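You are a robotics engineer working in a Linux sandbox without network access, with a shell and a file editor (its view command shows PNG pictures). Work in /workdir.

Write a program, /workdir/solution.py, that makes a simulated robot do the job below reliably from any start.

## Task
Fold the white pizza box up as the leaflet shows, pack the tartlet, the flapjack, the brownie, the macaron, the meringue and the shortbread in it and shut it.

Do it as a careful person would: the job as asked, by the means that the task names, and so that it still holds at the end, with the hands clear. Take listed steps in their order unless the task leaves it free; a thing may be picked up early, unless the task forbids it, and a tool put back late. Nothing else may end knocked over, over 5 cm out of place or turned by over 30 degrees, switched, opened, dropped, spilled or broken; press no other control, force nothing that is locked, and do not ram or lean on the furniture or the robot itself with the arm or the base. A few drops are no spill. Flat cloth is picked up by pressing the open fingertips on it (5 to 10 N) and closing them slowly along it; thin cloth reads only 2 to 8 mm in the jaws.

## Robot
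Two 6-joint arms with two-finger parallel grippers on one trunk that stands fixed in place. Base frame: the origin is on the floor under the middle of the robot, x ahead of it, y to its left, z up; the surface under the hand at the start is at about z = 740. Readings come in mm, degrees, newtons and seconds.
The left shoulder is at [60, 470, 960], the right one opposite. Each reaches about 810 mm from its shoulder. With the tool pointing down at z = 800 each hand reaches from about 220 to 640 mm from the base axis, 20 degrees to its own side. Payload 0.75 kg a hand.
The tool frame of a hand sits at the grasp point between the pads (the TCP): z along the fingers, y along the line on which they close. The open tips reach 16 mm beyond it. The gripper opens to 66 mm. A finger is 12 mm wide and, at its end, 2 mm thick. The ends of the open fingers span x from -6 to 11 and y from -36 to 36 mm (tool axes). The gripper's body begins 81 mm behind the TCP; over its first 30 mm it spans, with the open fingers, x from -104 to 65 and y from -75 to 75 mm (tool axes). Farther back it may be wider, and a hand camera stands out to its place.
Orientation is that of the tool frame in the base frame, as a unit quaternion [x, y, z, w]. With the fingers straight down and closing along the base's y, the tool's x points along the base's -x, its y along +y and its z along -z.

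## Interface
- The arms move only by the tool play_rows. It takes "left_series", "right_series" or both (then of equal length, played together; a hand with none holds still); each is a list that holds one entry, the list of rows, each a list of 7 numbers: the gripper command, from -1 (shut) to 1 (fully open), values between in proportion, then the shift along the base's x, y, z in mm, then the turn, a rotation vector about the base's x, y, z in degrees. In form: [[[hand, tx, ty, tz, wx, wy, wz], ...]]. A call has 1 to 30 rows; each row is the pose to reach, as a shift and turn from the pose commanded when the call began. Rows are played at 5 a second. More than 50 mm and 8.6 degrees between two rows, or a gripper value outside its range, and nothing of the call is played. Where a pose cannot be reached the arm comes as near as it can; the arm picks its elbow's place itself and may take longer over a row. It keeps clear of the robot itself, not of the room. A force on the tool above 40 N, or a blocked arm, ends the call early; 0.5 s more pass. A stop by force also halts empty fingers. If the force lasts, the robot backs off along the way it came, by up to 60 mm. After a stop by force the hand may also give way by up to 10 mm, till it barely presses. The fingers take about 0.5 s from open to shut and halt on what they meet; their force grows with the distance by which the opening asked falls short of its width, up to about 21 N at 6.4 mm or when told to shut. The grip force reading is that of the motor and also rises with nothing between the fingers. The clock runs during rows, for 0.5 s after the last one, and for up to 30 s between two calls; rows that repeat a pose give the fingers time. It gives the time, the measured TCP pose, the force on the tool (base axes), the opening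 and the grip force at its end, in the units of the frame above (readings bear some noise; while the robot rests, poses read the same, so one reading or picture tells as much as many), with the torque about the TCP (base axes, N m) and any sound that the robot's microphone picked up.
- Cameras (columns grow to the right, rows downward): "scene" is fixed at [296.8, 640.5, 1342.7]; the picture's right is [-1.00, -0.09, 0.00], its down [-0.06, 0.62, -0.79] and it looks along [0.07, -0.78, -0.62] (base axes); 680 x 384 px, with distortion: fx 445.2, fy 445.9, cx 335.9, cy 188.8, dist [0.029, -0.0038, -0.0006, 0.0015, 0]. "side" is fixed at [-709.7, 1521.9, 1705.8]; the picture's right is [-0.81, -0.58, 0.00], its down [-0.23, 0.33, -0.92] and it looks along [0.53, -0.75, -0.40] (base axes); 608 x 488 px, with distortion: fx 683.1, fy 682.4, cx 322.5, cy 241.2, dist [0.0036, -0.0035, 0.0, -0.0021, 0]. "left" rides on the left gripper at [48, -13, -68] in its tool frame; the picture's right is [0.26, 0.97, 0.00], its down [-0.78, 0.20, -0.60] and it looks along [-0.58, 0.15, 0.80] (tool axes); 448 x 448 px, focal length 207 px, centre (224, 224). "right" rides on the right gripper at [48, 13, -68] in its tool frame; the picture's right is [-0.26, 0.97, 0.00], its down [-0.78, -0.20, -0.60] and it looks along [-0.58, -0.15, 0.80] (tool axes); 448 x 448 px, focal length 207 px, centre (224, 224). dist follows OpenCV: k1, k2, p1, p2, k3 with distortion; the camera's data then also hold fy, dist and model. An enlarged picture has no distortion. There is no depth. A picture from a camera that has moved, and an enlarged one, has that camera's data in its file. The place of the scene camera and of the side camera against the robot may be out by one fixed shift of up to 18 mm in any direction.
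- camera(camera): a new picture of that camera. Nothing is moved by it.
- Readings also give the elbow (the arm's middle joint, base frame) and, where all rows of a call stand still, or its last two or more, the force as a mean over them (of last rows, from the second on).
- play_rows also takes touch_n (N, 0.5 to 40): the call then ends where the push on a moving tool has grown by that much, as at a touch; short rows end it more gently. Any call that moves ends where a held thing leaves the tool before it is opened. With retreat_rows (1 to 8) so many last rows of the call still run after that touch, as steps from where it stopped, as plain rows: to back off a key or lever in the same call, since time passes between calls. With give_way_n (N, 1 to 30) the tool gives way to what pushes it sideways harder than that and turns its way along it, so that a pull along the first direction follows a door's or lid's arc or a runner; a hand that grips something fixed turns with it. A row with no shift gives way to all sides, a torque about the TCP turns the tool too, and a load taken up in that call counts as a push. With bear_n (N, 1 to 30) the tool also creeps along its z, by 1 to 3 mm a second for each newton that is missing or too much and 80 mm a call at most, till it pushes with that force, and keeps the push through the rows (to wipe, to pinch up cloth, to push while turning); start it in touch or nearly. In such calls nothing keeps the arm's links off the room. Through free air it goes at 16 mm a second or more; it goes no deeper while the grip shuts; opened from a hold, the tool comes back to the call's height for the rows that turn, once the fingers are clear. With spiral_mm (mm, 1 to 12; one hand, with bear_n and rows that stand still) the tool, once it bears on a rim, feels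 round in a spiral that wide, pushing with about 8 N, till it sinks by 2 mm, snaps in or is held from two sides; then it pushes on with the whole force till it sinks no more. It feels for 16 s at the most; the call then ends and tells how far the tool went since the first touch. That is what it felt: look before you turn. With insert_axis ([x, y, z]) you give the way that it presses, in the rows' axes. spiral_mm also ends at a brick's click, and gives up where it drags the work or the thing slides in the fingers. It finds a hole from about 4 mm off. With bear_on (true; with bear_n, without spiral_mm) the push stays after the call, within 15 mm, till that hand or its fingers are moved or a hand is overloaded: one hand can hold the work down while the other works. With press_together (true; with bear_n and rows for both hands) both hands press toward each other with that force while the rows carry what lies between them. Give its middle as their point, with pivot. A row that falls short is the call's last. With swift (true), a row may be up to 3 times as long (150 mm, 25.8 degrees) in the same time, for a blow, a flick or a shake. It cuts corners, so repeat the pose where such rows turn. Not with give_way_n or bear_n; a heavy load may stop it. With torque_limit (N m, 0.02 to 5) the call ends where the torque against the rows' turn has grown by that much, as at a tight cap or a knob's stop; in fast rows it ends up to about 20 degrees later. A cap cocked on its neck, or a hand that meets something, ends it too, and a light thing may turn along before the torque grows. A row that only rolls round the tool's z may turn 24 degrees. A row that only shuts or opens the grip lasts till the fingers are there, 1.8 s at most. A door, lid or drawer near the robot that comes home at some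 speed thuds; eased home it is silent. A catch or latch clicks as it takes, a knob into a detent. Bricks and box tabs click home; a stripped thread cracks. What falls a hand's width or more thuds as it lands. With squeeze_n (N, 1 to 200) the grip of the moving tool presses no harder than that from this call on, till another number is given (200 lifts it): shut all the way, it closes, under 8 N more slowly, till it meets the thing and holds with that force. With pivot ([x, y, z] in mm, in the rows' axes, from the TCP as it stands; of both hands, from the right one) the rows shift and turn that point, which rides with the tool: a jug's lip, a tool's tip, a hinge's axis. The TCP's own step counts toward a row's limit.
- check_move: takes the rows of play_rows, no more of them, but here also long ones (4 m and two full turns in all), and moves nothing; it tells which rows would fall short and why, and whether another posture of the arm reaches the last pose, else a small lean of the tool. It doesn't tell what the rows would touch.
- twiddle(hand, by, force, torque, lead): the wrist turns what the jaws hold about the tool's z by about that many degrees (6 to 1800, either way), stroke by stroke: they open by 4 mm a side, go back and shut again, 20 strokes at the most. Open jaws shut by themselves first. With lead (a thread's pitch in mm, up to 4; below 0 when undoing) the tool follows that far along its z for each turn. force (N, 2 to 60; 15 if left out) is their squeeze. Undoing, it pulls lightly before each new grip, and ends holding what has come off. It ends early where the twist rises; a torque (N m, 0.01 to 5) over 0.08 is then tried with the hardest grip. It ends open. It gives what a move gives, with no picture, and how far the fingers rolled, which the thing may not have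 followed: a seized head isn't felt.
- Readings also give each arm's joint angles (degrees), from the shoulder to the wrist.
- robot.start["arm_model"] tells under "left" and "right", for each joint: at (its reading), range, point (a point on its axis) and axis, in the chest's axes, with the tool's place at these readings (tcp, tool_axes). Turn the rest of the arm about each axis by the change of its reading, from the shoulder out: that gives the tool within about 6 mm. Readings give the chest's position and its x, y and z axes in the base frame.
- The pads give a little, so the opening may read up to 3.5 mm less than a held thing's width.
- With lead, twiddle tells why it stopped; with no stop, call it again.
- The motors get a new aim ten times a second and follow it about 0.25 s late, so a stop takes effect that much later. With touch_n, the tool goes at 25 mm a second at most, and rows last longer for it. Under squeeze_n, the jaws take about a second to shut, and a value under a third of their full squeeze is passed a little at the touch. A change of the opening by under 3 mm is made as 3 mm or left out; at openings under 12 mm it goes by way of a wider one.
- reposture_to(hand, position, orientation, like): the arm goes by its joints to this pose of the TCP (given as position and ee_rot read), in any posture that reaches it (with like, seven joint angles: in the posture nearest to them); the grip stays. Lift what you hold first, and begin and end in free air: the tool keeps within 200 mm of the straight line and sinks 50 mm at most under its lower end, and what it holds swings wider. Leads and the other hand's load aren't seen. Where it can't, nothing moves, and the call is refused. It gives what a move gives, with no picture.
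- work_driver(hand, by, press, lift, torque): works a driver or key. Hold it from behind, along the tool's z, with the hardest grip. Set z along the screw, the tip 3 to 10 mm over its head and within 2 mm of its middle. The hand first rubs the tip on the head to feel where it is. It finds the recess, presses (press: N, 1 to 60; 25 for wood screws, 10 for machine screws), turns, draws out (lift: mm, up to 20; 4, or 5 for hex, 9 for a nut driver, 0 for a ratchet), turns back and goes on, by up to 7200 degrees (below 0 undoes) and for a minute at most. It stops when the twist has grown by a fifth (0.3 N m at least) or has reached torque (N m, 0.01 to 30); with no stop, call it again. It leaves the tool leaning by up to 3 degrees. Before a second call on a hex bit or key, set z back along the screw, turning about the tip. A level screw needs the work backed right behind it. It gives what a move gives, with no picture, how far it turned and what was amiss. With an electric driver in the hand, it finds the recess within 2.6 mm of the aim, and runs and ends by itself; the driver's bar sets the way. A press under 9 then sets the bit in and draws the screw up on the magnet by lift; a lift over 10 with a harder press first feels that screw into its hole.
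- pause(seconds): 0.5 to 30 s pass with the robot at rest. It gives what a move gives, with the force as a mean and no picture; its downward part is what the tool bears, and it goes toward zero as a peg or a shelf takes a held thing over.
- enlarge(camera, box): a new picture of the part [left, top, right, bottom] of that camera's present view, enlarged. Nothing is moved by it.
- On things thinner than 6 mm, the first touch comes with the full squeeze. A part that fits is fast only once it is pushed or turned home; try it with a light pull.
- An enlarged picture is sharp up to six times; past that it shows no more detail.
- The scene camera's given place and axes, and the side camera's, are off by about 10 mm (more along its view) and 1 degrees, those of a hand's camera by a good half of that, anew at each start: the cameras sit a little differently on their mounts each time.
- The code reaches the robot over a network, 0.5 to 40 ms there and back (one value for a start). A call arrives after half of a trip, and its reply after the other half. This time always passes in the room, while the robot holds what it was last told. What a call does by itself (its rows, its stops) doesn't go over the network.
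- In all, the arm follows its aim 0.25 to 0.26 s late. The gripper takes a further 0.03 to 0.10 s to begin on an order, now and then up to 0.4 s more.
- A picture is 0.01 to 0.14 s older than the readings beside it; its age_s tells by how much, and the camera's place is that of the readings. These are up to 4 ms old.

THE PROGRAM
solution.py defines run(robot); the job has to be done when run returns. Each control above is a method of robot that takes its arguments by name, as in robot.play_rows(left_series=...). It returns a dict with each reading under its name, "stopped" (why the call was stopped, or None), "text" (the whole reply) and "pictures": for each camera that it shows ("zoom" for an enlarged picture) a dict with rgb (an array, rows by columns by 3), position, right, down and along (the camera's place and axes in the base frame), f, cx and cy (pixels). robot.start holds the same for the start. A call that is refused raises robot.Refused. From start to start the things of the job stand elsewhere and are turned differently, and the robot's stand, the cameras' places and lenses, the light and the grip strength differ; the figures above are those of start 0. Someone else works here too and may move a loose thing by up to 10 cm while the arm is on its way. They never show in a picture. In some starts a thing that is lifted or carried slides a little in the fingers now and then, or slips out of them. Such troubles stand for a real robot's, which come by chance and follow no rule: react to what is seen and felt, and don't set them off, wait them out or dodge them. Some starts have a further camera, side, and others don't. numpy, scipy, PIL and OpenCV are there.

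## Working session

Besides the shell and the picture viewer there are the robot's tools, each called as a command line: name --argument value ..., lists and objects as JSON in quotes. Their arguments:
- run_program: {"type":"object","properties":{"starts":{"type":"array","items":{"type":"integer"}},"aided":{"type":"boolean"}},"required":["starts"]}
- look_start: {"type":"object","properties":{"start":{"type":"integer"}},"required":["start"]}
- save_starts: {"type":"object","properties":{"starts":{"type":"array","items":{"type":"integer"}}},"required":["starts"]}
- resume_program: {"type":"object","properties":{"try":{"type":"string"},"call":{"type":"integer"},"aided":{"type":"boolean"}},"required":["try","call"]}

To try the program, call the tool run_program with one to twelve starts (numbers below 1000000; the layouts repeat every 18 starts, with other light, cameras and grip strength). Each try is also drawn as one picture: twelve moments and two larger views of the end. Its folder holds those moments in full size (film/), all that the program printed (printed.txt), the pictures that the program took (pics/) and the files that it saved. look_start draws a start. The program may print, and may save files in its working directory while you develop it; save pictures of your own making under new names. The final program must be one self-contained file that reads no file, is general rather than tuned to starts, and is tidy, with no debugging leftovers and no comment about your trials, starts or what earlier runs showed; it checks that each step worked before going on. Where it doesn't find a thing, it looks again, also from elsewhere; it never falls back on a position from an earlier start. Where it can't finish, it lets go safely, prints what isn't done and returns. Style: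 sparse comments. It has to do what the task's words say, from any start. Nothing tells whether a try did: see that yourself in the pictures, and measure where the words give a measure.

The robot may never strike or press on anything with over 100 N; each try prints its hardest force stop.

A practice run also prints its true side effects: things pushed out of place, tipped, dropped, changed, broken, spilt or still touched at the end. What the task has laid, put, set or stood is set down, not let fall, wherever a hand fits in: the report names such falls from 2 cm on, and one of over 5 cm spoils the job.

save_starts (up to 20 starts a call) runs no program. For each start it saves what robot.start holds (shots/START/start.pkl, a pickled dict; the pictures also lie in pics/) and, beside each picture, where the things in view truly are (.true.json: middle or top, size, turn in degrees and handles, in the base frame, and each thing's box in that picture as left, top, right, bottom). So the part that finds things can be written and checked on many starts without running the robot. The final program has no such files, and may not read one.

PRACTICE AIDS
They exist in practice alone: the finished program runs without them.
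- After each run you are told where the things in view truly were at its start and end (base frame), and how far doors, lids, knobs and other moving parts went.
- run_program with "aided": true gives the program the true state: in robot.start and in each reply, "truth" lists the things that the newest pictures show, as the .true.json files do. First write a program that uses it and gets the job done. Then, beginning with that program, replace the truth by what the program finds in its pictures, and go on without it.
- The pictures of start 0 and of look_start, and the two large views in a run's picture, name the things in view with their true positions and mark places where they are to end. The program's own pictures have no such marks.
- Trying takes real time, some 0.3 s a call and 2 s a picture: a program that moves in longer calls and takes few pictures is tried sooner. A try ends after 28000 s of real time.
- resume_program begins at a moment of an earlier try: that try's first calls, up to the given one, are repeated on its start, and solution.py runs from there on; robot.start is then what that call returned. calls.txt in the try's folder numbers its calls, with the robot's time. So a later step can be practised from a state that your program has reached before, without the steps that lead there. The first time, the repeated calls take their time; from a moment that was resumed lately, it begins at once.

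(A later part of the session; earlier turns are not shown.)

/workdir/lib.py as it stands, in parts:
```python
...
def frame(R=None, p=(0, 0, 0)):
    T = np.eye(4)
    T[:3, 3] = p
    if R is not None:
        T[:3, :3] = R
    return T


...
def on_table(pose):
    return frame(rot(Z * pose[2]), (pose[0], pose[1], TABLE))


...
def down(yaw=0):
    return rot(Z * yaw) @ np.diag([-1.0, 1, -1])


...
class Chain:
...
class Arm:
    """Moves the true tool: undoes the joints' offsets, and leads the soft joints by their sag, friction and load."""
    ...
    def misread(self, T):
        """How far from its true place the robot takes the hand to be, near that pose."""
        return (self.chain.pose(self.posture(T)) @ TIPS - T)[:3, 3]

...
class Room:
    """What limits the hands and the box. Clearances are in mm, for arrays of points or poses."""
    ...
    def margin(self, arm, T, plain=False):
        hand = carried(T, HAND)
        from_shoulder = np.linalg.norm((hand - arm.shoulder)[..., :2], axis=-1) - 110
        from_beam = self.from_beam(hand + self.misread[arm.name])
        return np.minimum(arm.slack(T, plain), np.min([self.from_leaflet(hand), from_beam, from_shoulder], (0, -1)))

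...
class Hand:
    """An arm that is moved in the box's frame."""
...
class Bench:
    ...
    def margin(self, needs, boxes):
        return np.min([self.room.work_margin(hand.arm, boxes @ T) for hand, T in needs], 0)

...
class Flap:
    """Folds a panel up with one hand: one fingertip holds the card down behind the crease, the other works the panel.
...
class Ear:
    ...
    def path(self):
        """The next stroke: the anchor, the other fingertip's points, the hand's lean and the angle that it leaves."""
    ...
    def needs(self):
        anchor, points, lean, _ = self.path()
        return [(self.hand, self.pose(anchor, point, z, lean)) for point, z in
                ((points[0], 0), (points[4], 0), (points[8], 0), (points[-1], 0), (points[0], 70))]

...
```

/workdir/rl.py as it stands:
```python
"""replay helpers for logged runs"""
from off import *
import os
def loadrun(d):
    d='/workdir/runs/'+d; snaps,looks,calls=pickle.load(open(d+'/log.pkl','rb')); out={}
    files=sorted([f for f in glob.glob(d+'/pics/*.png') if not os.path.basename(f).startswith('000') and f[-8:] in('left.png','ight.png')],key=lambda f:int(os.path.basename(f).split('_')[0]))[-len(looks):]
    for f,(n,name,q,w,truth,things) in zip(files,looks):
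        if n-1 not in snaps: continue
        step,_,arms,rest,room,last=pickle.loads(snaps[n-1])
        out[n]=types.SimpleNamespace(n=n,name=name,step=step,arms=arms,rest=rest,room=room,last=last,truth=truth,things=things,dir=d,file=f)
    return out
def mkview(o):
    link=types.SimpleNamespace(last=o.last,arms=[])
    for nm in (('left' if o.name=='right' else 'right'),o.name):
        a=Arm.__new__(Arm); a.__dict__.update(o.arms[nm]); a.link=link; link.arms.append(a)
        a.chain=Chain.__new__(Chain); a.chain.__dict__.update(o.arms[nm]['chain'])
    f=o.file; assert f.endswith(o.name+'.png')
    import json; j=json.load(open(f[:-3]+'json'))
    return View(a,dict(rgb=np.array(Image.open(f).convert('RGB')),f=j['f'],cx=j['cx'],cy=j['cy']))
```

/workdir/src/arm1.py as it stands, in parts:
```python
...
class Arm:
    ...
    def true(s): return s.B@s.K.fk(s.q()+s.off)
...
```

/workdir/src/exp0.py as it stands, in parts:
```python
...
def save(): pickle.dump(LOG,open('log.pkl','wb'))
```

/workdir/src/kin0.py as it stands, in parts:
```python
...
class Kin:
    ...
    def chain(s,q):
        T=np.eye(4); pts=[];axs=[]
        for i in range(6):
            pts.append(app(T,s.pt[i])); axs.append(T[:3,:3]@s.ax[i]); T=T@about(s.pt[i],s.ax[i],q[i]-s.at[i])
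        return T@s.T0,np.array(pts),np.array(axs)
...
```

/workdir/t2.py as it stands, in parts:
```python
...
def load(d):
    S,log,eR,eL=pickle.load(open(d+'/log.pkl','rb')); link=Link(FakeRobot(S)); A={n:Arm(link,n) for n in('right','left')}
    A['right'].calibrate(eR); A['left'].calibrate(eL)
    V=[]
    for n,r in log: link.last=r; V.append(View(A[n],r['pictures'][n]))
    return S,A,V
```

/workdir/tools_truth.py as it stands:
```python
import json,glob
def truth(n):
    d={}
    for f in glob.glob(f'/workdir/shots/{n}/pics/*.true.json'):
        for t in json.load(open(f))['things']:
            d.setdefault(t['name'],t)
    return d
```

View /workdir/v/a.png

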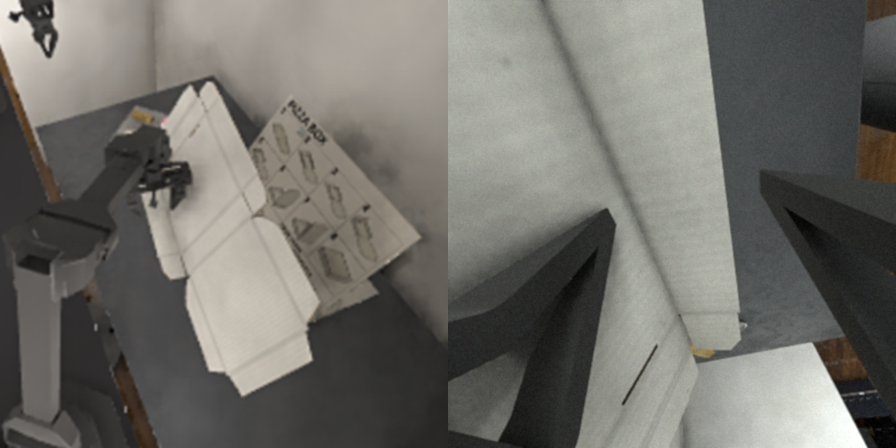

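```bash
cd /workdir && cut -c1-130 runs/092_start97/log.txt | sed -n 2,26p; echo; cut -c1-130 runs/092_start100/log.txt | sed -n 2,24p; python3 mp.py 092_start97:120 092_start100:120
```

```text
#57 60s   calibrate  (array([ 379., -208.,  200.]), {'edge': 215.5, 'end': -708.78, 'foot': 601.82, 'slant': 0.04, 'left_end': 73.
#61 65s   find_pastries  {'ta': [-4.0, 1.0], 'fl': [-4.0, 3.0], 'br': [-4.0, 2.0], 'ma': [-3.0, 3.0], 'me': [-4.0, 5.0], 'sh': [-0
#61 65s == raise the side walls 15:12
#62 67s MOVE [ 379. -208.  200.] -> [ 390.  -270.   199.7] grip [  0.  -10.    2.8]
#66 72s see r 379 -208 200 d0 0.96/101
#75 82s see r 392 -271 199 d2 0.96/125
#80 89s   feel near wall level 1.1 skew -0.2
#93 106s   bite near wall tilt 25 w 52.2 x -5.2 extra 6
#98 112s see r 393 -271 199 d2 0.97/151 nwa 17(13)?
#107 127s   bite near wall tilt 48 w 43.3 x -8.7 extra 5
#112 134s see r 401 -269 199 d8 0.96/122 nwa 32(31)?
#121 148s   bite near wall tilt 48 w 35.3 x -2.2 extra 1
#126 155s see r 405 -268 198 d4 0.96/113 nwa 46(46)
#131 162s STOP row 7 (right hand): the force on the tool passed its limit 
#138 169s see r 413 -268 197 d8 0.95/103 nwa 47(46)
#143 177s STOP row 2 (right hand): the force on the tool passed its limit 
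#150 185s see r 424 -266 196 d11 0.95/108 nwa 46(46)
#150 185s MOVE [ 424. -266.  196.] -> [ 390.  -220.   195.6] grip [  0.  -10.    2.8]
#159 195s see r 392 -218 198 d4 0.96/115
#159 195s MOVE [ 392. -218.  198.] -> [ 390.  -270.   198.1] grip [  0.  -10.    2.8]
#168 206s see r 392 -269 198 d2 0.96/115
#173 214s STOP row 9 (right hand): the force on the tool passed its limit 
#180 222s see r 405 -267 197 d13 0.95/105 nwa 46(46)
#185 229s STOP row 2 (right hand): the force on the tool passed its limit 
#192 236s see r 414 -265 197 d10 0.95/108 nwa 46(46)

#57 60s   calibrate  (array([ 256., -238.,  172.]), {'edge': 73.5, 'end': -755.89, 'foot': 486.74, 'slant': -0.02, 'left_end': -11
#64 68s   find_pastries  {'br': [4.0, 9.0], 'me': [4.0, 11.0], 'sh': [2.0, 9.0], 'ta': [2.0, 9.0], 'fl': [3.0, 11.0], 'ma': [3.0, 
#64 68s == raise the side walls 15:12
#65 70s MOVE [ 256. -238.  172.] -> [ 290.  -320.   171.9] grip [-35.  -10.    2.8]
#69 75s see r 257 -239 172 d1 0.95/81
#78 84s see r 293 -316 170 d5 0.96/120
#83 90s   feel far wall level -1.7 skew 0.1
#94 104s   bite far wall tilt 21 w 46.8 x -41.5 extra 13
#99 110s see r 289 -309 166 d9 0.96/127 fwa 8(6)
#109 126s   bite far wall tilt 48 w 44.0 x -27.1 extra 9
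#114 132s see r 273 -308 166 d16 0.95/147 fwa 23(23)?
#124 148s   bite far wall tilt 48 w 40.8 x -17.4 extra 8
#129 155s see r 259 -305 165 d15 0.96/92 fwa 39(38)
#129 155s MOVE [ 259. -305.  165.] -> [ 290.  -320.   164.8] grip [  0.  -10.    2.8]
#138 165s see r 292 -320 164 d2 0.96/119
#148 180s   bite far wall tilt 48 w 2.2 x -15.1 extra 8
#153 187s see r 292 -318 162 d3 0.95/79 fwa 77(77)
#164 206s   overbend far wall top 162 162
#167 208s see r 287 -319 162 d5 0.95/78 fwa 85(85) ffea -4(-5) fbea -6(-6)?
#167 208s MOVE [ 287. -319.  162.] -> [ 360. -340.  174.] grip [-103.   55.   30.]
#177 222s see r 361 -336 173 d5 0.96/108 fbea -6(-6)
#182 230s   feel near wall level 10.1 skew 0.4
#190 238s   bite near wall tilt -4 w 32.4 x -12.8 extra 14
092_start97 62 [ 379. -208.  200.] box margin -9 {'edge': np.float64(215.5), 'foot': np.float64(601.82), 'slant': np.float64(0.04), 'left_end': np.float64(73.5), 'right_end': np.float64(-426.5), 'end': np.float64(-708.78)}
092_start97 111 [ 393. -271.  199.] box margin 10 {'edge': np.float64(215.5), 'foot': np.float64(601.82), 'slant': np.float64(0.04), 'left_end': np.float64(73.5), 'right_end': np.float64(-426.5), 'end': np.float64(-708.78)}
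092_start100 65 [ 256. -238.  172.] box margin 12 {'edge': np.float64(73.5), 'foot': np.float64(486.74), 'slant': np.float64(-0.02), 'left_end': np.float64(-118.5), 'right_end': np.float64(-618.5), 'end': np.float64(-755.89)}
092_start100 113 [ 289. -309.  166.] box margin 27 {'edge': np.float64(73.5), 'foot': np.float64(486.74), 'slant': np.float64(-0.02), 'left_end': np.float64(-118.5), 'right_end': np.float64(-618.5), 'end': np.float64(-755.89)}/workdir/mp.py:11: RuntimeWarning: All-NaN slice encountered
  im=np.uint8(np.nan_to_num(np.nanmedian(st,0))).copy()
```

View /workdir/v/m.png

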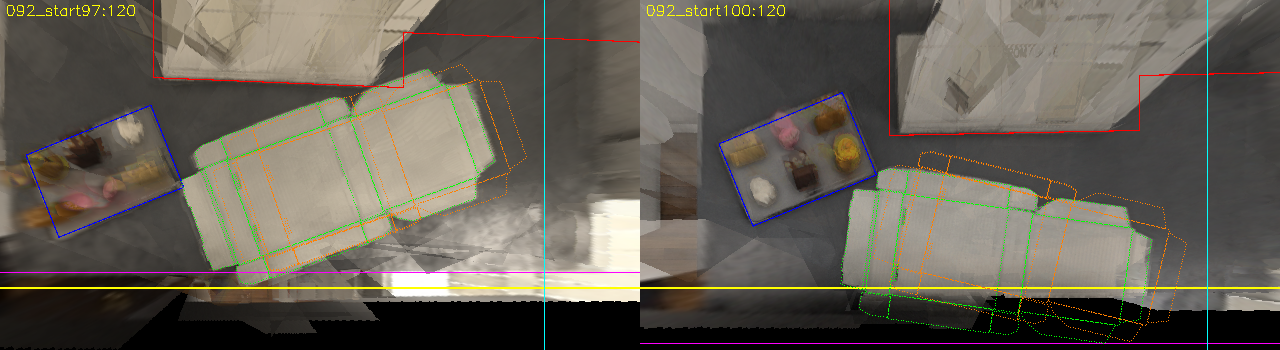

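```bash
cd /workdir && cat p/f_room.py; cut -c1-130 runs/092_start100/log.txt | sed -n 25,40p; cat dry.py
```

```text
# ---------------------------------------------------------------- the room on the table

HAND = np.array([(x, side * y, z) for x, y, z in
                 [(-8, 36, 0), (8, 36, 0), (-11, 46, -27), (11, 46, -27), (-12, 57, -54), (15, 57, -54), (0, 78, -66), (0, 78, -94),
                  (0, 78, -130), (45, 35, -68), (77, 30, -84), (77, 20, -130), (-107, 35, -106), (-107, 20, -155),
                  (-70, 70, -110), (35, 35, -230), (-35, 35, -230)] for side in (1, -1)])
KEEP_OUT = 184, 842    # the robot keeps its hands in front of or above this corner of its beam


def carried(T, points):
    """The points in each of many frames."""
    return points @ np.swapaxes(T[..., :3, :3], -1, -2) + T[..., None, :3, 3]


class Room:
    """What limits the hands and the box. Clearances are in mm, for arrays of points or poses."""

    def __init__(self, pose):
        blank, self.misread = apply(on_table(pose), EDGE_POINT), {'left': 0, 'right': 0}
        self.edge, self.end = blank[:, 0].min(), blank[:, 1].min() - 110    # the table's near edge and right end
        self.foot, self.slant = pose[0] + 150, 0    # the leaflet: x at y = 0, and dx / dy
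        self.left_end, self.right_end = 150, -1000
        self.tray, self.tray_size = shift(y=1000), 0

    def survey(self, views, pose):
        """Finds the leaflet's foot and the table's near edge, as straight steps in the views laid on the table."""
        corner, size, scale = np.array([BEAM, -720]), (200, 300), 3
        cells = corner + (np.indices(size).transpose(1, 2, 0) + .5) * scale
        blank = panel_at((cells - pose[:2]) @ rot(Z * pose[2])[:2, :2]) >= 0
        free = cv2.erode(np.uint8(~blank), np.ones((5, 5), np.uint8))
        rises, changes, counts = np.zeros((3, *size), np.float32)
        for view in views:
            rgb, seen = view.from_above(corner, size, scale, TABLE)
            step = 2 * np.gradient(np.log(np.float32(rgb) + 10), axis=0)
            seen = cv2.erode(np.uint8(seen), np.ones((3, 3), np.uint8)) * free
            rises += np.clip(step.min(2), -.3, .3) * seen
            changes += np.clip(abs(step).max(2), 0, .2) * seen
            counts += seen
        (x, y), best = cells.transpose(2, 0, 1), [10, .06]
        reach = apply(on_table(pose), EDGE_POINT)[:, 0]
        self.foot, self.edge = reach.max(), min(reach.min(), BEAM)
        self.misread = {view.arm.name: np.minimum(view.arm.misread(frame(down(), (250, -150, 780))), 4) for view in views}
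        for slant in np.arange(-.2, .21, .01):
            path = np.stack(np.broadcast_arrays(np.arange(size[1]), (x + slant * (y - pose[1]) - BEAM) / scale - .5), -1)
            seen = sample(counts, path)
            rise, change = (sample(total, path) / (seen + .3) for total in (rises, changes))
            score = rise.sum(1) * (x[:, 0] > pose[0] + 120)
            k = score.argmax()
            if score[k] > best[0]:
                best[0], self.foot, self.slant = score[k], x[k, 0] - slant * pose[1] - 3, slant
                along = y[0, np.convolve(rise[k] > .15, np.ones(9), 'same') > 7]
                self.left_end = along.max(initial=-150) + 30
                self.right_end = min(along.min(initial=0) - 40, self.left_end - 500)
            score = change.sum(1) / ((seen > .5).sum(1) + 30) * (x[:, 0] < pose[0] - 90)
            if abs(slant) < .07 and score.max() > best[1]:
                best[1], self.edge = score.max(), min(x[score.argmax(), 0], pose[0] - 130)

    def set_tray(self, places):
        middle, size, yaw = cv2.minAreaRect(np.float32([p[:2] for p in places]))
        self.tray, self.tray_size = on_table((*middle, yaw)), np.array(size) / 2 + 47
        self.left_end = min([self.left_end] + [y - 60 for x, y, _ in places if x + 25 > self.foot + self.slant * y])

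    def from_leaflet(self, points):
        x, y, z = np.moveaxis(points, -1, 0)
        before = self.foot + self.slant * y + .33 * (z - TABLE) - x
        return np.max([before, y - self.left_end, np.minimum(self.right_end - y, before + 110)], 0)

    def from_beam(self, points):
        return (points[..., ::2] - KEEP_OUT).max(-1)

    def from_tray(self, points):
        x, y, z = np.moveaxis(apply(inv(self.tray), points), -1, 0)
        length, width = np.broadcast_to(self.tray_size, 2)
        return np.max([abs(x) - length, abs(y) - width, 3 * (z - 26)], 0)

    def margin(self, arm, T, plain=False):
        hand = carried(T, HAND)
        from_shoulder = np.linalg.norm((hand - arm.shoulder)[..., :2], axis=-1) - 110
        from_beam = self.from_beam(hand + self.misread[arm.name])
        return np.minimum(arm.slack(T, plain), np.min([self.from_leaflet(hand), from_beam, from_shoulder], (0, -1)))

    def work_margin(self, arm, T):
        """The margin, with the fingers also off the tray, and over the table where they press."""
        tips = carried(T, HAND[:4])
        over_table = np.maximum(tips[..., 0] - self.edge + 10, 10 * (tips[..., 2] - TABLE - 10))
        return np.minimum(self.margin(arm, T), np.minimum(over_table, self.from_tray(tips) - 5).min(-1))

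    def box_margin(self, boxes, angles):
        index = np.flatnonzero(~EDGE_CREASE | (EDGE_PANEL == 0))[::14]
        points = carried(boxes, apply(shift(z=-TABLE), edge_points(stacked(angles, (0, 0, 0)), index)))
        beam = np.maximum(self.from_beam(points) + 9, 3 * (BEAM_HEIGHTS[0] - points[..., 2]))
        free = np.min([self.from_leaflet(points), self.from_tray(points), beam, points[..., 1] - self.end], (0, -1))
        weight = carried(boxes, np.array([(0, 0, 0), centre_of_mass(angles)]))
        return np.minimum(free, weight[..., 0].min(-1) - self.edge - 40)

    def vantage(self, arm, target, distance, lean=(0, 0), roll=0, aim=18, floor=TABLE + 70):
        """The free pose nearest to the wish from which the camera sees the target, aim degrees off the tool's axis.
        The lean is toward the shoulder and across."""
        bearing, best = heading(target - arm.shoulder), np.inf
        for more, across, farther in np.ndindex(9, 5, 4):
            more, across = 8 * (more - 4), 12 * (across - 2)
            R = rot(Z * bearing) @ rot((lean[1] + across, -lean[0] - more, 0)) @ down(-roll)
            sight = (distance + 50 * farther) * np.array([-sin(aim), 0, cos(aim)])
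            T = frame(R, target - R @ (arm.mount[:3, 3] + sight))
            short = max(0, 25 - self.margin(arm, T, True)) + max(0, floor - carried(T, HAND)[:, 2].min())
            cost = 3 * short + np.hypot(more, across) + 9 * farther + 4 * max(0, lean[0] + more - 36)
            if cost < best:
                best, pose = cost, T
        return shift(*ray(bearing) * min(0, arm.slack(pose) - 15)) @ pose
#195 244s see r 361 -336 173 d1 0.95/100 fbea -6(-6) nwa -0(0)?
#202 255s   bite near wall tilt -5 w 33.6 x -15.7 extra 14
#207 261s see r 361 -336 173 d0 0.95/97 nwa -0(0)?
#214 272s   bite near wall tilt -5 w 41.6 x -25.6 extra 14
#219 277s see r 361 -336 173 d0 0.95/98 nwa -0(0)?
#226 288s   bite near wall tilt -5 w 36.6 x -16.8 extra 14
#231 294s see r 361 -336 173 d0 0.95/98 nwa -1(0)?
#238 304s   bite near wall tilt -5 w 39.2 x -20.1 extra 14
#243 310s see r 361 -336 173 d0 0.94/97 nwa -1(0)?
#250 321s   bite near wall tilt -5 w 36.2 x -17.9 extra 14
#255 327s see r 361 -336 173 d0 0.95/96 nwa -1(0)?
#262 337s   bite near wall tilt -5 w 43.0 x -20.7 extra 14
#267 343s see r 361 -336 173 d0 0.95/97 nwa -1(0)?
#274 354s   bite near wall tilt -5 w 36.0 x -17.6 extra 14
#279 359s see r 361 -336 173 d0 0.95/98 nwa -1(0)?
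#286 370s   bite near wall tilt -5 w 43.2 x -23.1 extra 14
"""kinematic dry run: python3 dry.py 0 4 10"""
from off import *
import lib
from tools_truth import truth
ROOM={0:(656,270),2:(704,318),4:(588,210),5:(528,150),7:(594,216),8:(600,212),10:(492,110),13:(564,174),14:(554,165),16:(546,174)}
try: ROOM2=pickle.load(open('rooms.pkl','rb'))
except Exception: ROOM2={}
class Stat: t=0; worst={}; tag=''
def setq(arm,q):
    T=arm.chain.pose(q); l=arm.link.last
    l[arm.name+'_joint angles']=np.insert(q,2,0); l[arm.name+'_position']=T[:3,3]; l[arm.name+'_ee_rot']=Rotation.from_matrix(T[:3,:3]).as_quat()
def send(self,rows,options):
    if self.opening==0 and Stat.tag=='fold_front': Stat.held=2.8
    Stat.t+=.2*len(rows)+.5; setq(self,self.planned); self.command=rows[-1][0]
    self.link.last[self.name+'_width']=self.opening if self.opening>0 else Stat.held; self.link.last[self.name+'_ft_force']=[0,0,18]
Arm.send=send; Arm.resync=lambda s:setattr(s,'synced',True); Stat.held=2.8
_play=Arm.play
def play(self,poses,*a,**k):
    r=_play(self,poses,*a,**k); self.trim[:]=0
    m=Stat.bench.room.margin(self,np.array(poses)).min(); e=gap(self.pose,poses[-1])
    key=(Stat.tag,self.name[0]); w=Stat.worst.get(key,(99,0,0)); Stat.worst[key]=(min(w[0],m),max(w[1],e[0]),max(w[2],abs(self.joints[5])))
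    if Stat.pair:
        o=[a for a in self.link.arms if a is not self][0]; tree=cKDTree(cloud(o,o.pose,o.width))
        d=min(tree.query(cloud(self,T,self.opening),distance_upper_bound=99)[0].min() for T in list(poses[::2])+[poses[-1]]) if np.linalg.norm(o.pose[:3,3]-poses[-1][:3,3])<450 else 99
        Stat.near[Stat.tag]=min(Stat.near.get(Stat.tag,(99,)),(round(min(d,99)),self.name[0],np.round(apply(inv(Stat.bench.box),poses[-1][:3,3])).astype(int).tolist()))
    if Stat.tag=='fold_front' and self.name=='right' and np.min(k.get('push',0))<-22 and poses[-1][2,3]>780: self.link.clicks+=2
    return {'text':''}
Arm.play=play
from scipy.spatial import cKDTree, ConvexHull
def fill(P,n):
    P=np.array(P,float); H=ConvexHull(P,qhull_options='QJ'); r=np.random.default_rng(0); t=P[H.simplices]; A=np.linalg.norm(np.cross(t[:,1]-t[:,0],t[:,2]-t[:,0]),axis=1)
    return np.r_[P,np.einsum('nk,nki->ni',r.dirichlet([.6]*3,n),t[r.choice(len(t),n,p=A/A.sum())])]
m2=lambda L:[(x,s*y,z) for x,y,z in L for s in (1,-1)]
FING=np.r_[fill(FINGER[:6],40),fill(FINGER[4:],100)]
BODY=np.r_[fill(m2([(26,30,-70),(77,30,-84),(77,20,-130),(26,30,-130)]),150),fill(m2([(0,78,-94),(0,78,-130),(-107,35,-106),(-107,20,-155),(-70,70,-110),(35,35,-230),(-35,35,-230),(35,40,-97)]),600)]
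def cloud(arm,T,w):
    f=FING+(0,w/2,0); return apply(T,np.r_[f,f*(1,-1,1),BODY])
Stat.pair=False; Stat.near={}
Arm.look=lambda s:None
Bench.check_packed=lambda s:None
lib.find_pastry=lambda v,name,near,w:Stat.bench.pastries[name].copy()
_take=Packer.take
def take(self): Stat.held=self.width; Stat.tag='pack'; return _take(self)
Packer.take=take
_plan=Packer.plan
def plan(self):
    _plan(self); b=self.bench; c=Clutter(b,self.name); a=self.hand.arm
    cl=lambda g,w:c.clearance(apply(grasp_pose(g),hand_surface(w)))
    Stat.plans.append('%s%s %d/%d/%d c%d m%d >(%d,%d) %d/%d c%d m%d'%(self.name[:2],'' if a.name=='left' else 'R',a.roll(grasp_pose(self.pick)),*self.pick[4:],cl(self.pick,self.opening),b.room.margin(a,grasp_pose(self.pick)),
        *apply(inv(b.box),self.put[:3])[:2].round(),wrap(self.put[3]-b.pose[2]+90),self.put[4],c.clearance(apply(grasp_pose(self.put),hand_surface(self.width+6)),0,18),b.room.margin(a,grasp_pose(self.put))))
Packer.plan=plan
Front.tip=property(lambda s:np.array([s.stance[0]+2*(s.stance[0]==-94),s.stance[1]]))
def call(self,control,**k):
    Stat.t+=k.get('seconds',1); return self.last
Link.__call__=call
def sight(self,hand,*a,**k):
    Stat.t+=1.5; self.doubts={k:1 for k in self.doubts}; self.seen_at=hand.arm.goal; self.pose_doubt=(6,2); return True
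Bench.glance=sight
_move=Bench.move_box
def move(self,grip,target): print('   ',Stat.tag,'move',self.pose.round(),'->',target,grip[:3,3]); t=Stat.tag; Stat.tag='move'; _move(self,grip,target); Stat.tag=t
Bench.move_box=move
_ready=Bench.ready
def ready(self,hand,lookout,needs,*a,**k):
    _ready(self,hand,lookout,needs,*a,**k); m=self.margin(needs,self.box); b=self.room.box_margin(self.box,self.angles)
    if min(m,b+5)<=ENOUGH and (Stat.tag,round(m)) not in Stat.said:
        Stat.said.add((Stat.tag,round(m))); print('   ',Stat.tag,'TIGHT',[round(self.margin([n],self.box)) for n in needs],'box %.0f'%b)
Bench.ready=ready
for cls in (Flap,Ear):
    def wrapf(f):
        def g(self,*a): Stat.tag=self.name; return f(self,*a)
        return g
    cls.fold=wrapf(cls.fold)
def setup(n):
    S=pickle.load(open(f'shots/{n}/start.pkl','rb')); b=Bench(FakeRobot(S)); b.link.last=dict(S); b.pose=TP[n].copy(); b.room=Room(b.pose); Stat.bench=b
    x=apply(b.box,EDGE_POINT)[:,0]; b.room.foot,b.room.edge=ROOM.get(n,(x.max()+25,x.min()-20)); b.room.left_end=60
    if n in ROOM2: b.room.__dict__.update(ROOM2[n])
    T=truth(n); b.pastries={k:np.r_[T[k]['centre'][:2],T[k]['yaw']] for k in PASTRIES if k in T}
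    for k in PASTRIES:
        if k not in T: b.pastries[k]=np.r_[T['macaron']['centre'][:2]+np.array([-70,60]),0]; print('guess',k)
    pass; b.room.set_tray(b.pastries.values())
    Stat.t=0; Stat.near={}; Stat.plans=[]; Stat.held=2.8; Stat.worst={}; Stat.said=set(); return b
if __name__=='__main__':
    Stat.pair='pair' in sys.argv
    for n in map(int,[a for a in sys.argv[1:] if a.isdigit()]):
        b=setup(n); t=time.time(); print(n,b.pose,'foot',b.room.foot,'edge',b.room.edge); b.left.park()
        for name,step in STEPS[1:]:
            Stat.tag=step.__name__; step(b)
        print('    sim %.0f s, cpu %.0f s'%(Stat.t,time.time()-t),{k:np.round(v).astype(int).tolist() for k,v in Stat.worst.items() if v[0]<0 or v[1]>1 or v[2]>165})
        if Stat.pair: print('    near',{k:v for k,v in Stat.near.items() if v[0]<60})
        if 'plans' in sys.argv: print('    '+' | '.join(Stat.plans))
```

```bash
cd /workdir && for r in 090_start10 091_start82; do grep -E "calibrate|MOVE|feel|bite near wall|overbend near" runs/$r/log.txt | head -16 | cut -c1-150; done; cat mkrooms.py | head -20; grep -n "BEAM" p/d_see.py | head
```

```text
#56 61s   calibrate  DBG TypeError("float() argument must be a string or a real number, not 'dict'")
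#64 71s MOVE [ 256. -238.  172.] -> [ 260. -220.  172.] grip [-35.  -10.    2.8]
#57 59s   calibrate  (array([ 255., -239.,  172.]), {'edge': 71.08, 'end': -743.1, 'foot': 483.72, 'slant': -0.02, 'span': -118.5})
#65 68s MOVE [ 255. -239.  172.] -> [ 290.  -310.   171.8] grip [-35.  -10.    2.8]
#82 88s   feel far wall level -2.2 skew 0.2
#160 204s MOVE [ 264. -287.  163.] -> [ 380. -350.  174.] grip [-103.   55.   30.]
#174 227s   feel near wall level -2.9 skew 2.5
#182 236s   bite near wall tilt 9 w 30.3 x -10.3 extra 14
#207 270s   bite near wall tilt -1 w 32.3 x -10.0 extra 12
#230 303s   bite near wall tilt 9 w 35.4 x -11.1 extra 13
#241 319s   bite near wall tilt -1 w 32.0 x -8.8 extra 9
#253 337s   bite near wall tilt -1 w 24.5 x -7.2 extra 11
#267 358s   bite near wall tilt 15 w 20.7 x -8.5 extra 14
#282 379s   bite near wall tilt 15 w 40.1 x -13.6 extra 9
#287 385s MOVE [ 394. -349.  176.] -> [ 380.  -340.   175.9] grip [  0.  -10.    2.8]
#308 415s   bite near wall tilt 25 w 54.1 x -15.1 extra -1
#322 437s   bite near wall tilt 48 w 42.5 x -9.2 extra -1
#327 444s MOVE [ 394. -342.  175.] -> [ 380.  -340.   175.3] grip [  0.  -10.    2.8]
"""re-survey the room from logged calibration views -> rooms.pkl"""
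from rl import *
import re
out={}
for d in sorted(glob.glob('runs/0[89]*_start*'),reverse=True):
    d=d[5:]; n=int(d.split('start')[1])%18
    if n in out or not os.path.exists(f'runs/{d}/log.pkl'): continue
    try:
        snaps=pickle.load(open(f'runs/{d}/log.pkl','rb'))[0]
        if pickle.loads(snaps[min(snaps)])[0]>0: continue
        R=loadrun(d); k=min(k for k in snaps if pickle.loads(snaps[k])[0]>=1); _,_,arms,rest,room,_=pickle.loads(snaps[k])
        views=[]
        for c in [c for c in R if c<k][1:19]:
            R[c].arms={a:{**R[c].arms[a],**{x:arms[a][x] for x in('errors','offsets','base','mount')}} for a in arms}; views.append(mkview(R[c]))
        r=Room(rest['pose']); r.survey(views,rest['pose']); r.set_tray(rest['pastries'].values()); out[n]=r.__dict__
        print(n,d,rest['pose'].round(),{x:round(float(v),2) for x,v in r.__dict__.items() if x in('edge','end','foot','slant','left_end','right_end')})
    except Exception as e: print(d,'ERR',repr(e)[:80])
pickle.dump(out,open('rooms.pkl','wb'))
8:BEAM, BEAM_HEIGHTS = 172, (800, 835)    # the front of the beam that carries the arms
42:        beam = camera[0, 3] + np.minimum(*(slope * max(camera[2, 3] - z, 0) for z in BEAM_HEIGHTS)) < BEAM + 12 + margin
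127:    over_table = (points[:, 2] < TABLE + 60) & (points[:, 0] > BEAM + 70)
```

```bash
cd /workdir && python3 mkrooms.py > /dev/null 2>&1; (timeout 560 python3 dry.py 0 1 2 3 4 5 6 7 8 > v/d1.txt 2>&1 &  timeout 560 python3 dry.py 9 10 11 12 13 14 15 16 17 > v/d2.txt 2>&1; wait); cat v/d1.txt v/d2.txt | grep -E "^[0-9]|TIGHT|Error" | cut -c1-100
```

```text
0 [ 452.1 -228.   185.4] foot 683.3267834546587 edge 266.5
9 [ 437.7 -297.7  193.8] foot 641.4334800001767 edge 257.5
    fold_front TIGHT [67, 50, -3, -2] box 14
```

```bash
cd /workdir && cat v/d1.txt | tail -3 | cut -c1-200; ls runs/091_start82/film; grep -E "see" runs/091_start82/log.txt | sed -n 8,24p | cut -c1-70; python3 - <<'EOF'
import json
T=json.load(open('shots/10/pics/000_scene.true.json')) if __import__('os').path.exists('shots/10/pics/000_scene.true.json') else None
print([t['name'] for t in (T if isinstance(T,list) else T.get('things',[]))][:30] if T else None)
from PIL import Image
import glob
f=sorted(glob.glob('runs/091_start82/film/*'))
ims=[Image.open(f[k]).convert('RGB') for k in (0,3,4,11)]
w,h=ims[0].size
c=Image.new('RGB',(2*w,2*h))
for i,a in enumerate(ims): c.paste(a,((i%2)*w,(i//2)*h))
c.save('v/a.png')
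EOF
```

```text
  File "/workdir/lib.py", line 1726, in fold
    raise Failed('the front wall would not latch')
lib.Failed: the front wall would not latch
00_0s.png
01_45s.png
02_80s.png
03_136s.png
04_215s.png
05_331s.png
06_459s.png
07_632s.png
08_787s.png
09_972s.png
10_1137s.png
11_1384s.png
#169 218s see r 376 -347 175 d5 0.86/107
#187 242s see r 379 -347 176 d3 0.88/107 nwa 2(0)
#201 259s see r 378 -346 176 d1 0.88/106 nwa 1(-0)
#212 276s see r 379 -347 176 d1 0.92/107 nwa 1(0)
#223 290s see r 384 -347 176 d5 0.88/107 nwa 1(0)
#235 309s see r 386 -348 176 d3 0.88/107 nwa 1(0)
#246 325s see r 388 -348 176 d2 0.93/107 nwa 2(0)
#258 343s see r 387 -347 176 d1 0.93/106 nwa 2(0)
#272 364s see r 391 -349 176 d4 0.88/107 nwa 1(0)
#287 385s see r 394 -349 176 d3 0.89/108 nwa 5(4)
#296 395s see r 382 -340 176 d2 0.95/107 nwa 5(4)
#313 421s see r 386 -339 176 d5 0.95/122 nwa 20(16)?
#327 444s see r 394 -342 175 d8 0.87/101 nwa 36(34)
#336 454s see r 381 -338 176 d2 0.95/100 nwa 34(34)
#350 478s see r 381 -339 176 d0 0.92/89 nwa 73(74)
#365 507s see r 400 -339 175 d19 0.89/84 nwa 83(82)
#375 519s see r 378 -338 176 d3 0.95/89
['white pizza box', 'tartlet', 'white pizza box inside', 'flapjack', 'brownie', 'macaron', 'meringue', 'shortbread', 'small baking tray', 'white pizza box front wall', 'white pizza box left front ear', 'white pizza box wall top', 'white pizza box left side', 'white pizza box inner wall', 'white pizza box back wall', 'white pizza box left back ear']
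```

View /workdir/v/a.png

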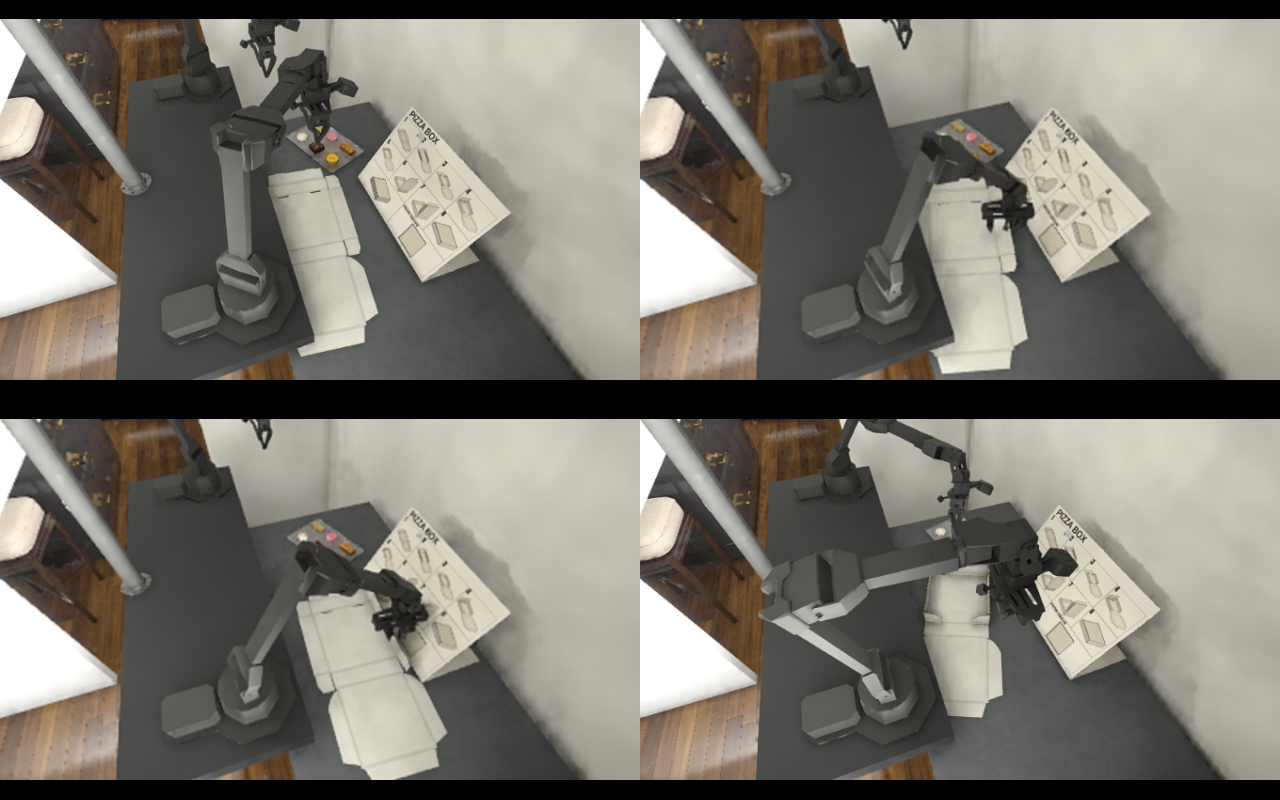

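```bash
cd /workdir && cat rl.py | head -40; cat > t23.py <<'EOF'
from rl import *
for d,poses in (('091_start82',[(376,-347,175),(379,-347,176),(386,-348,176),(391,-349,176),(382,-340,176)]),('092_start100',[(361,-336,173),(386,-348,176)])):
    snaps=pickle.load(open(f'runs/{d}/log.pkl','rb'))[0]; k=min(k for k in snaps if pickle.loads(snaps[k])[0]>=1); _,_,arms,rest,room,last=pickle.loads(snaps[k])
    b=Bench.__new__(Bench); b.__dict__.update(rest); b.room=Room(b.pose); b.room.__dict__.update(room)
    h=Hand.__new__(Hand); h.bench=b; A=h.arm=Arm.__new__(Arm); A.__dict__.update(arms['right']); A.chain=Chain.__new__(Chain); A.chain.__dict__.update(arms['right']['chain']); b.right=h
    m=A.misread(frame(down(),(250,-150,780))); b.room.misread={'right':np.minimum(m,4)}
    f=Flap(b,'near wall')
    print(d,m,A.misread(on_table(poses[0])@f.needs[0][1]),[(p[0],[round(b.margin([n],on_table(p))) for n in f.needs]) for p in poses])
EOF
python3 t23.py
```

```text
"""replay helpers for logged runs"""
from off import *
import os
def loadrun(d):
    d='/workdir/runs/'+d; snaps,looks,calls=pickle.load(open(d+'/log.pkl','rb')); out={}
    files=sorted([f for f in glob.glob(d+'/pics/*.png') if not os.path.basename(f).startswith('000') and f[-8:] in('left.png','ight.png')],key=lambda f:int(os.path.basename(f).split('_')[0]))[-len(looks):]
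    for f,(n,name,q,w,truth,things) in zip(files,looks):
        if n-1 not in snaps: continue
        step,_,arms,rest,room,last=pickle.loads(snaps[n-1])
        out[n]=types.SimpleNamespace(n=n,name=name,step=step,arms=arms,rest=rest,room=room,last=last,truth=truth,things=things,dir=d,file=f)
    return out
def mkview(o):
    link=types.SimpleNamespace(last=o.last,arms=[])
    for nm in (('left' if o.name=='right' else 'right'),o.name):
        a=Arm.__new__(Arm); a.__dict__.update(o.arms[nm]); a.link=link; link.arms.append(a)
        a.chain=Chain.__new__(Chain); a.chain.__dict__.update(o.arms[nm]['chain'])
    f=o.file; assert f.endswith(o.name+'.png')
    import json; j=json.load(open(f[:-3]+'json'))
    return View(a,dict(rgb=np.array(Image.open(f).convert('RGB')),f=j['f'],cx=j['cx'],cy=j['cy']))
091_start82 [ 2.7 17.7  3.6] [11.3 13.6  4. ] [(376, [-10, 59, 67, 106]), (379, [-8, 62, 64, 106]), (386, [-1, 69, 57, 111]), (391, [4, 74, 52, 116]), (382, [-5, 65, 61, 107])]
092_start100 [ 1.6 16.6  3.4] [ 7.6 13.7  3.2] [(361, [-24, 43, 79, 96]), (386, [-2, 68, 60, 110])]
```

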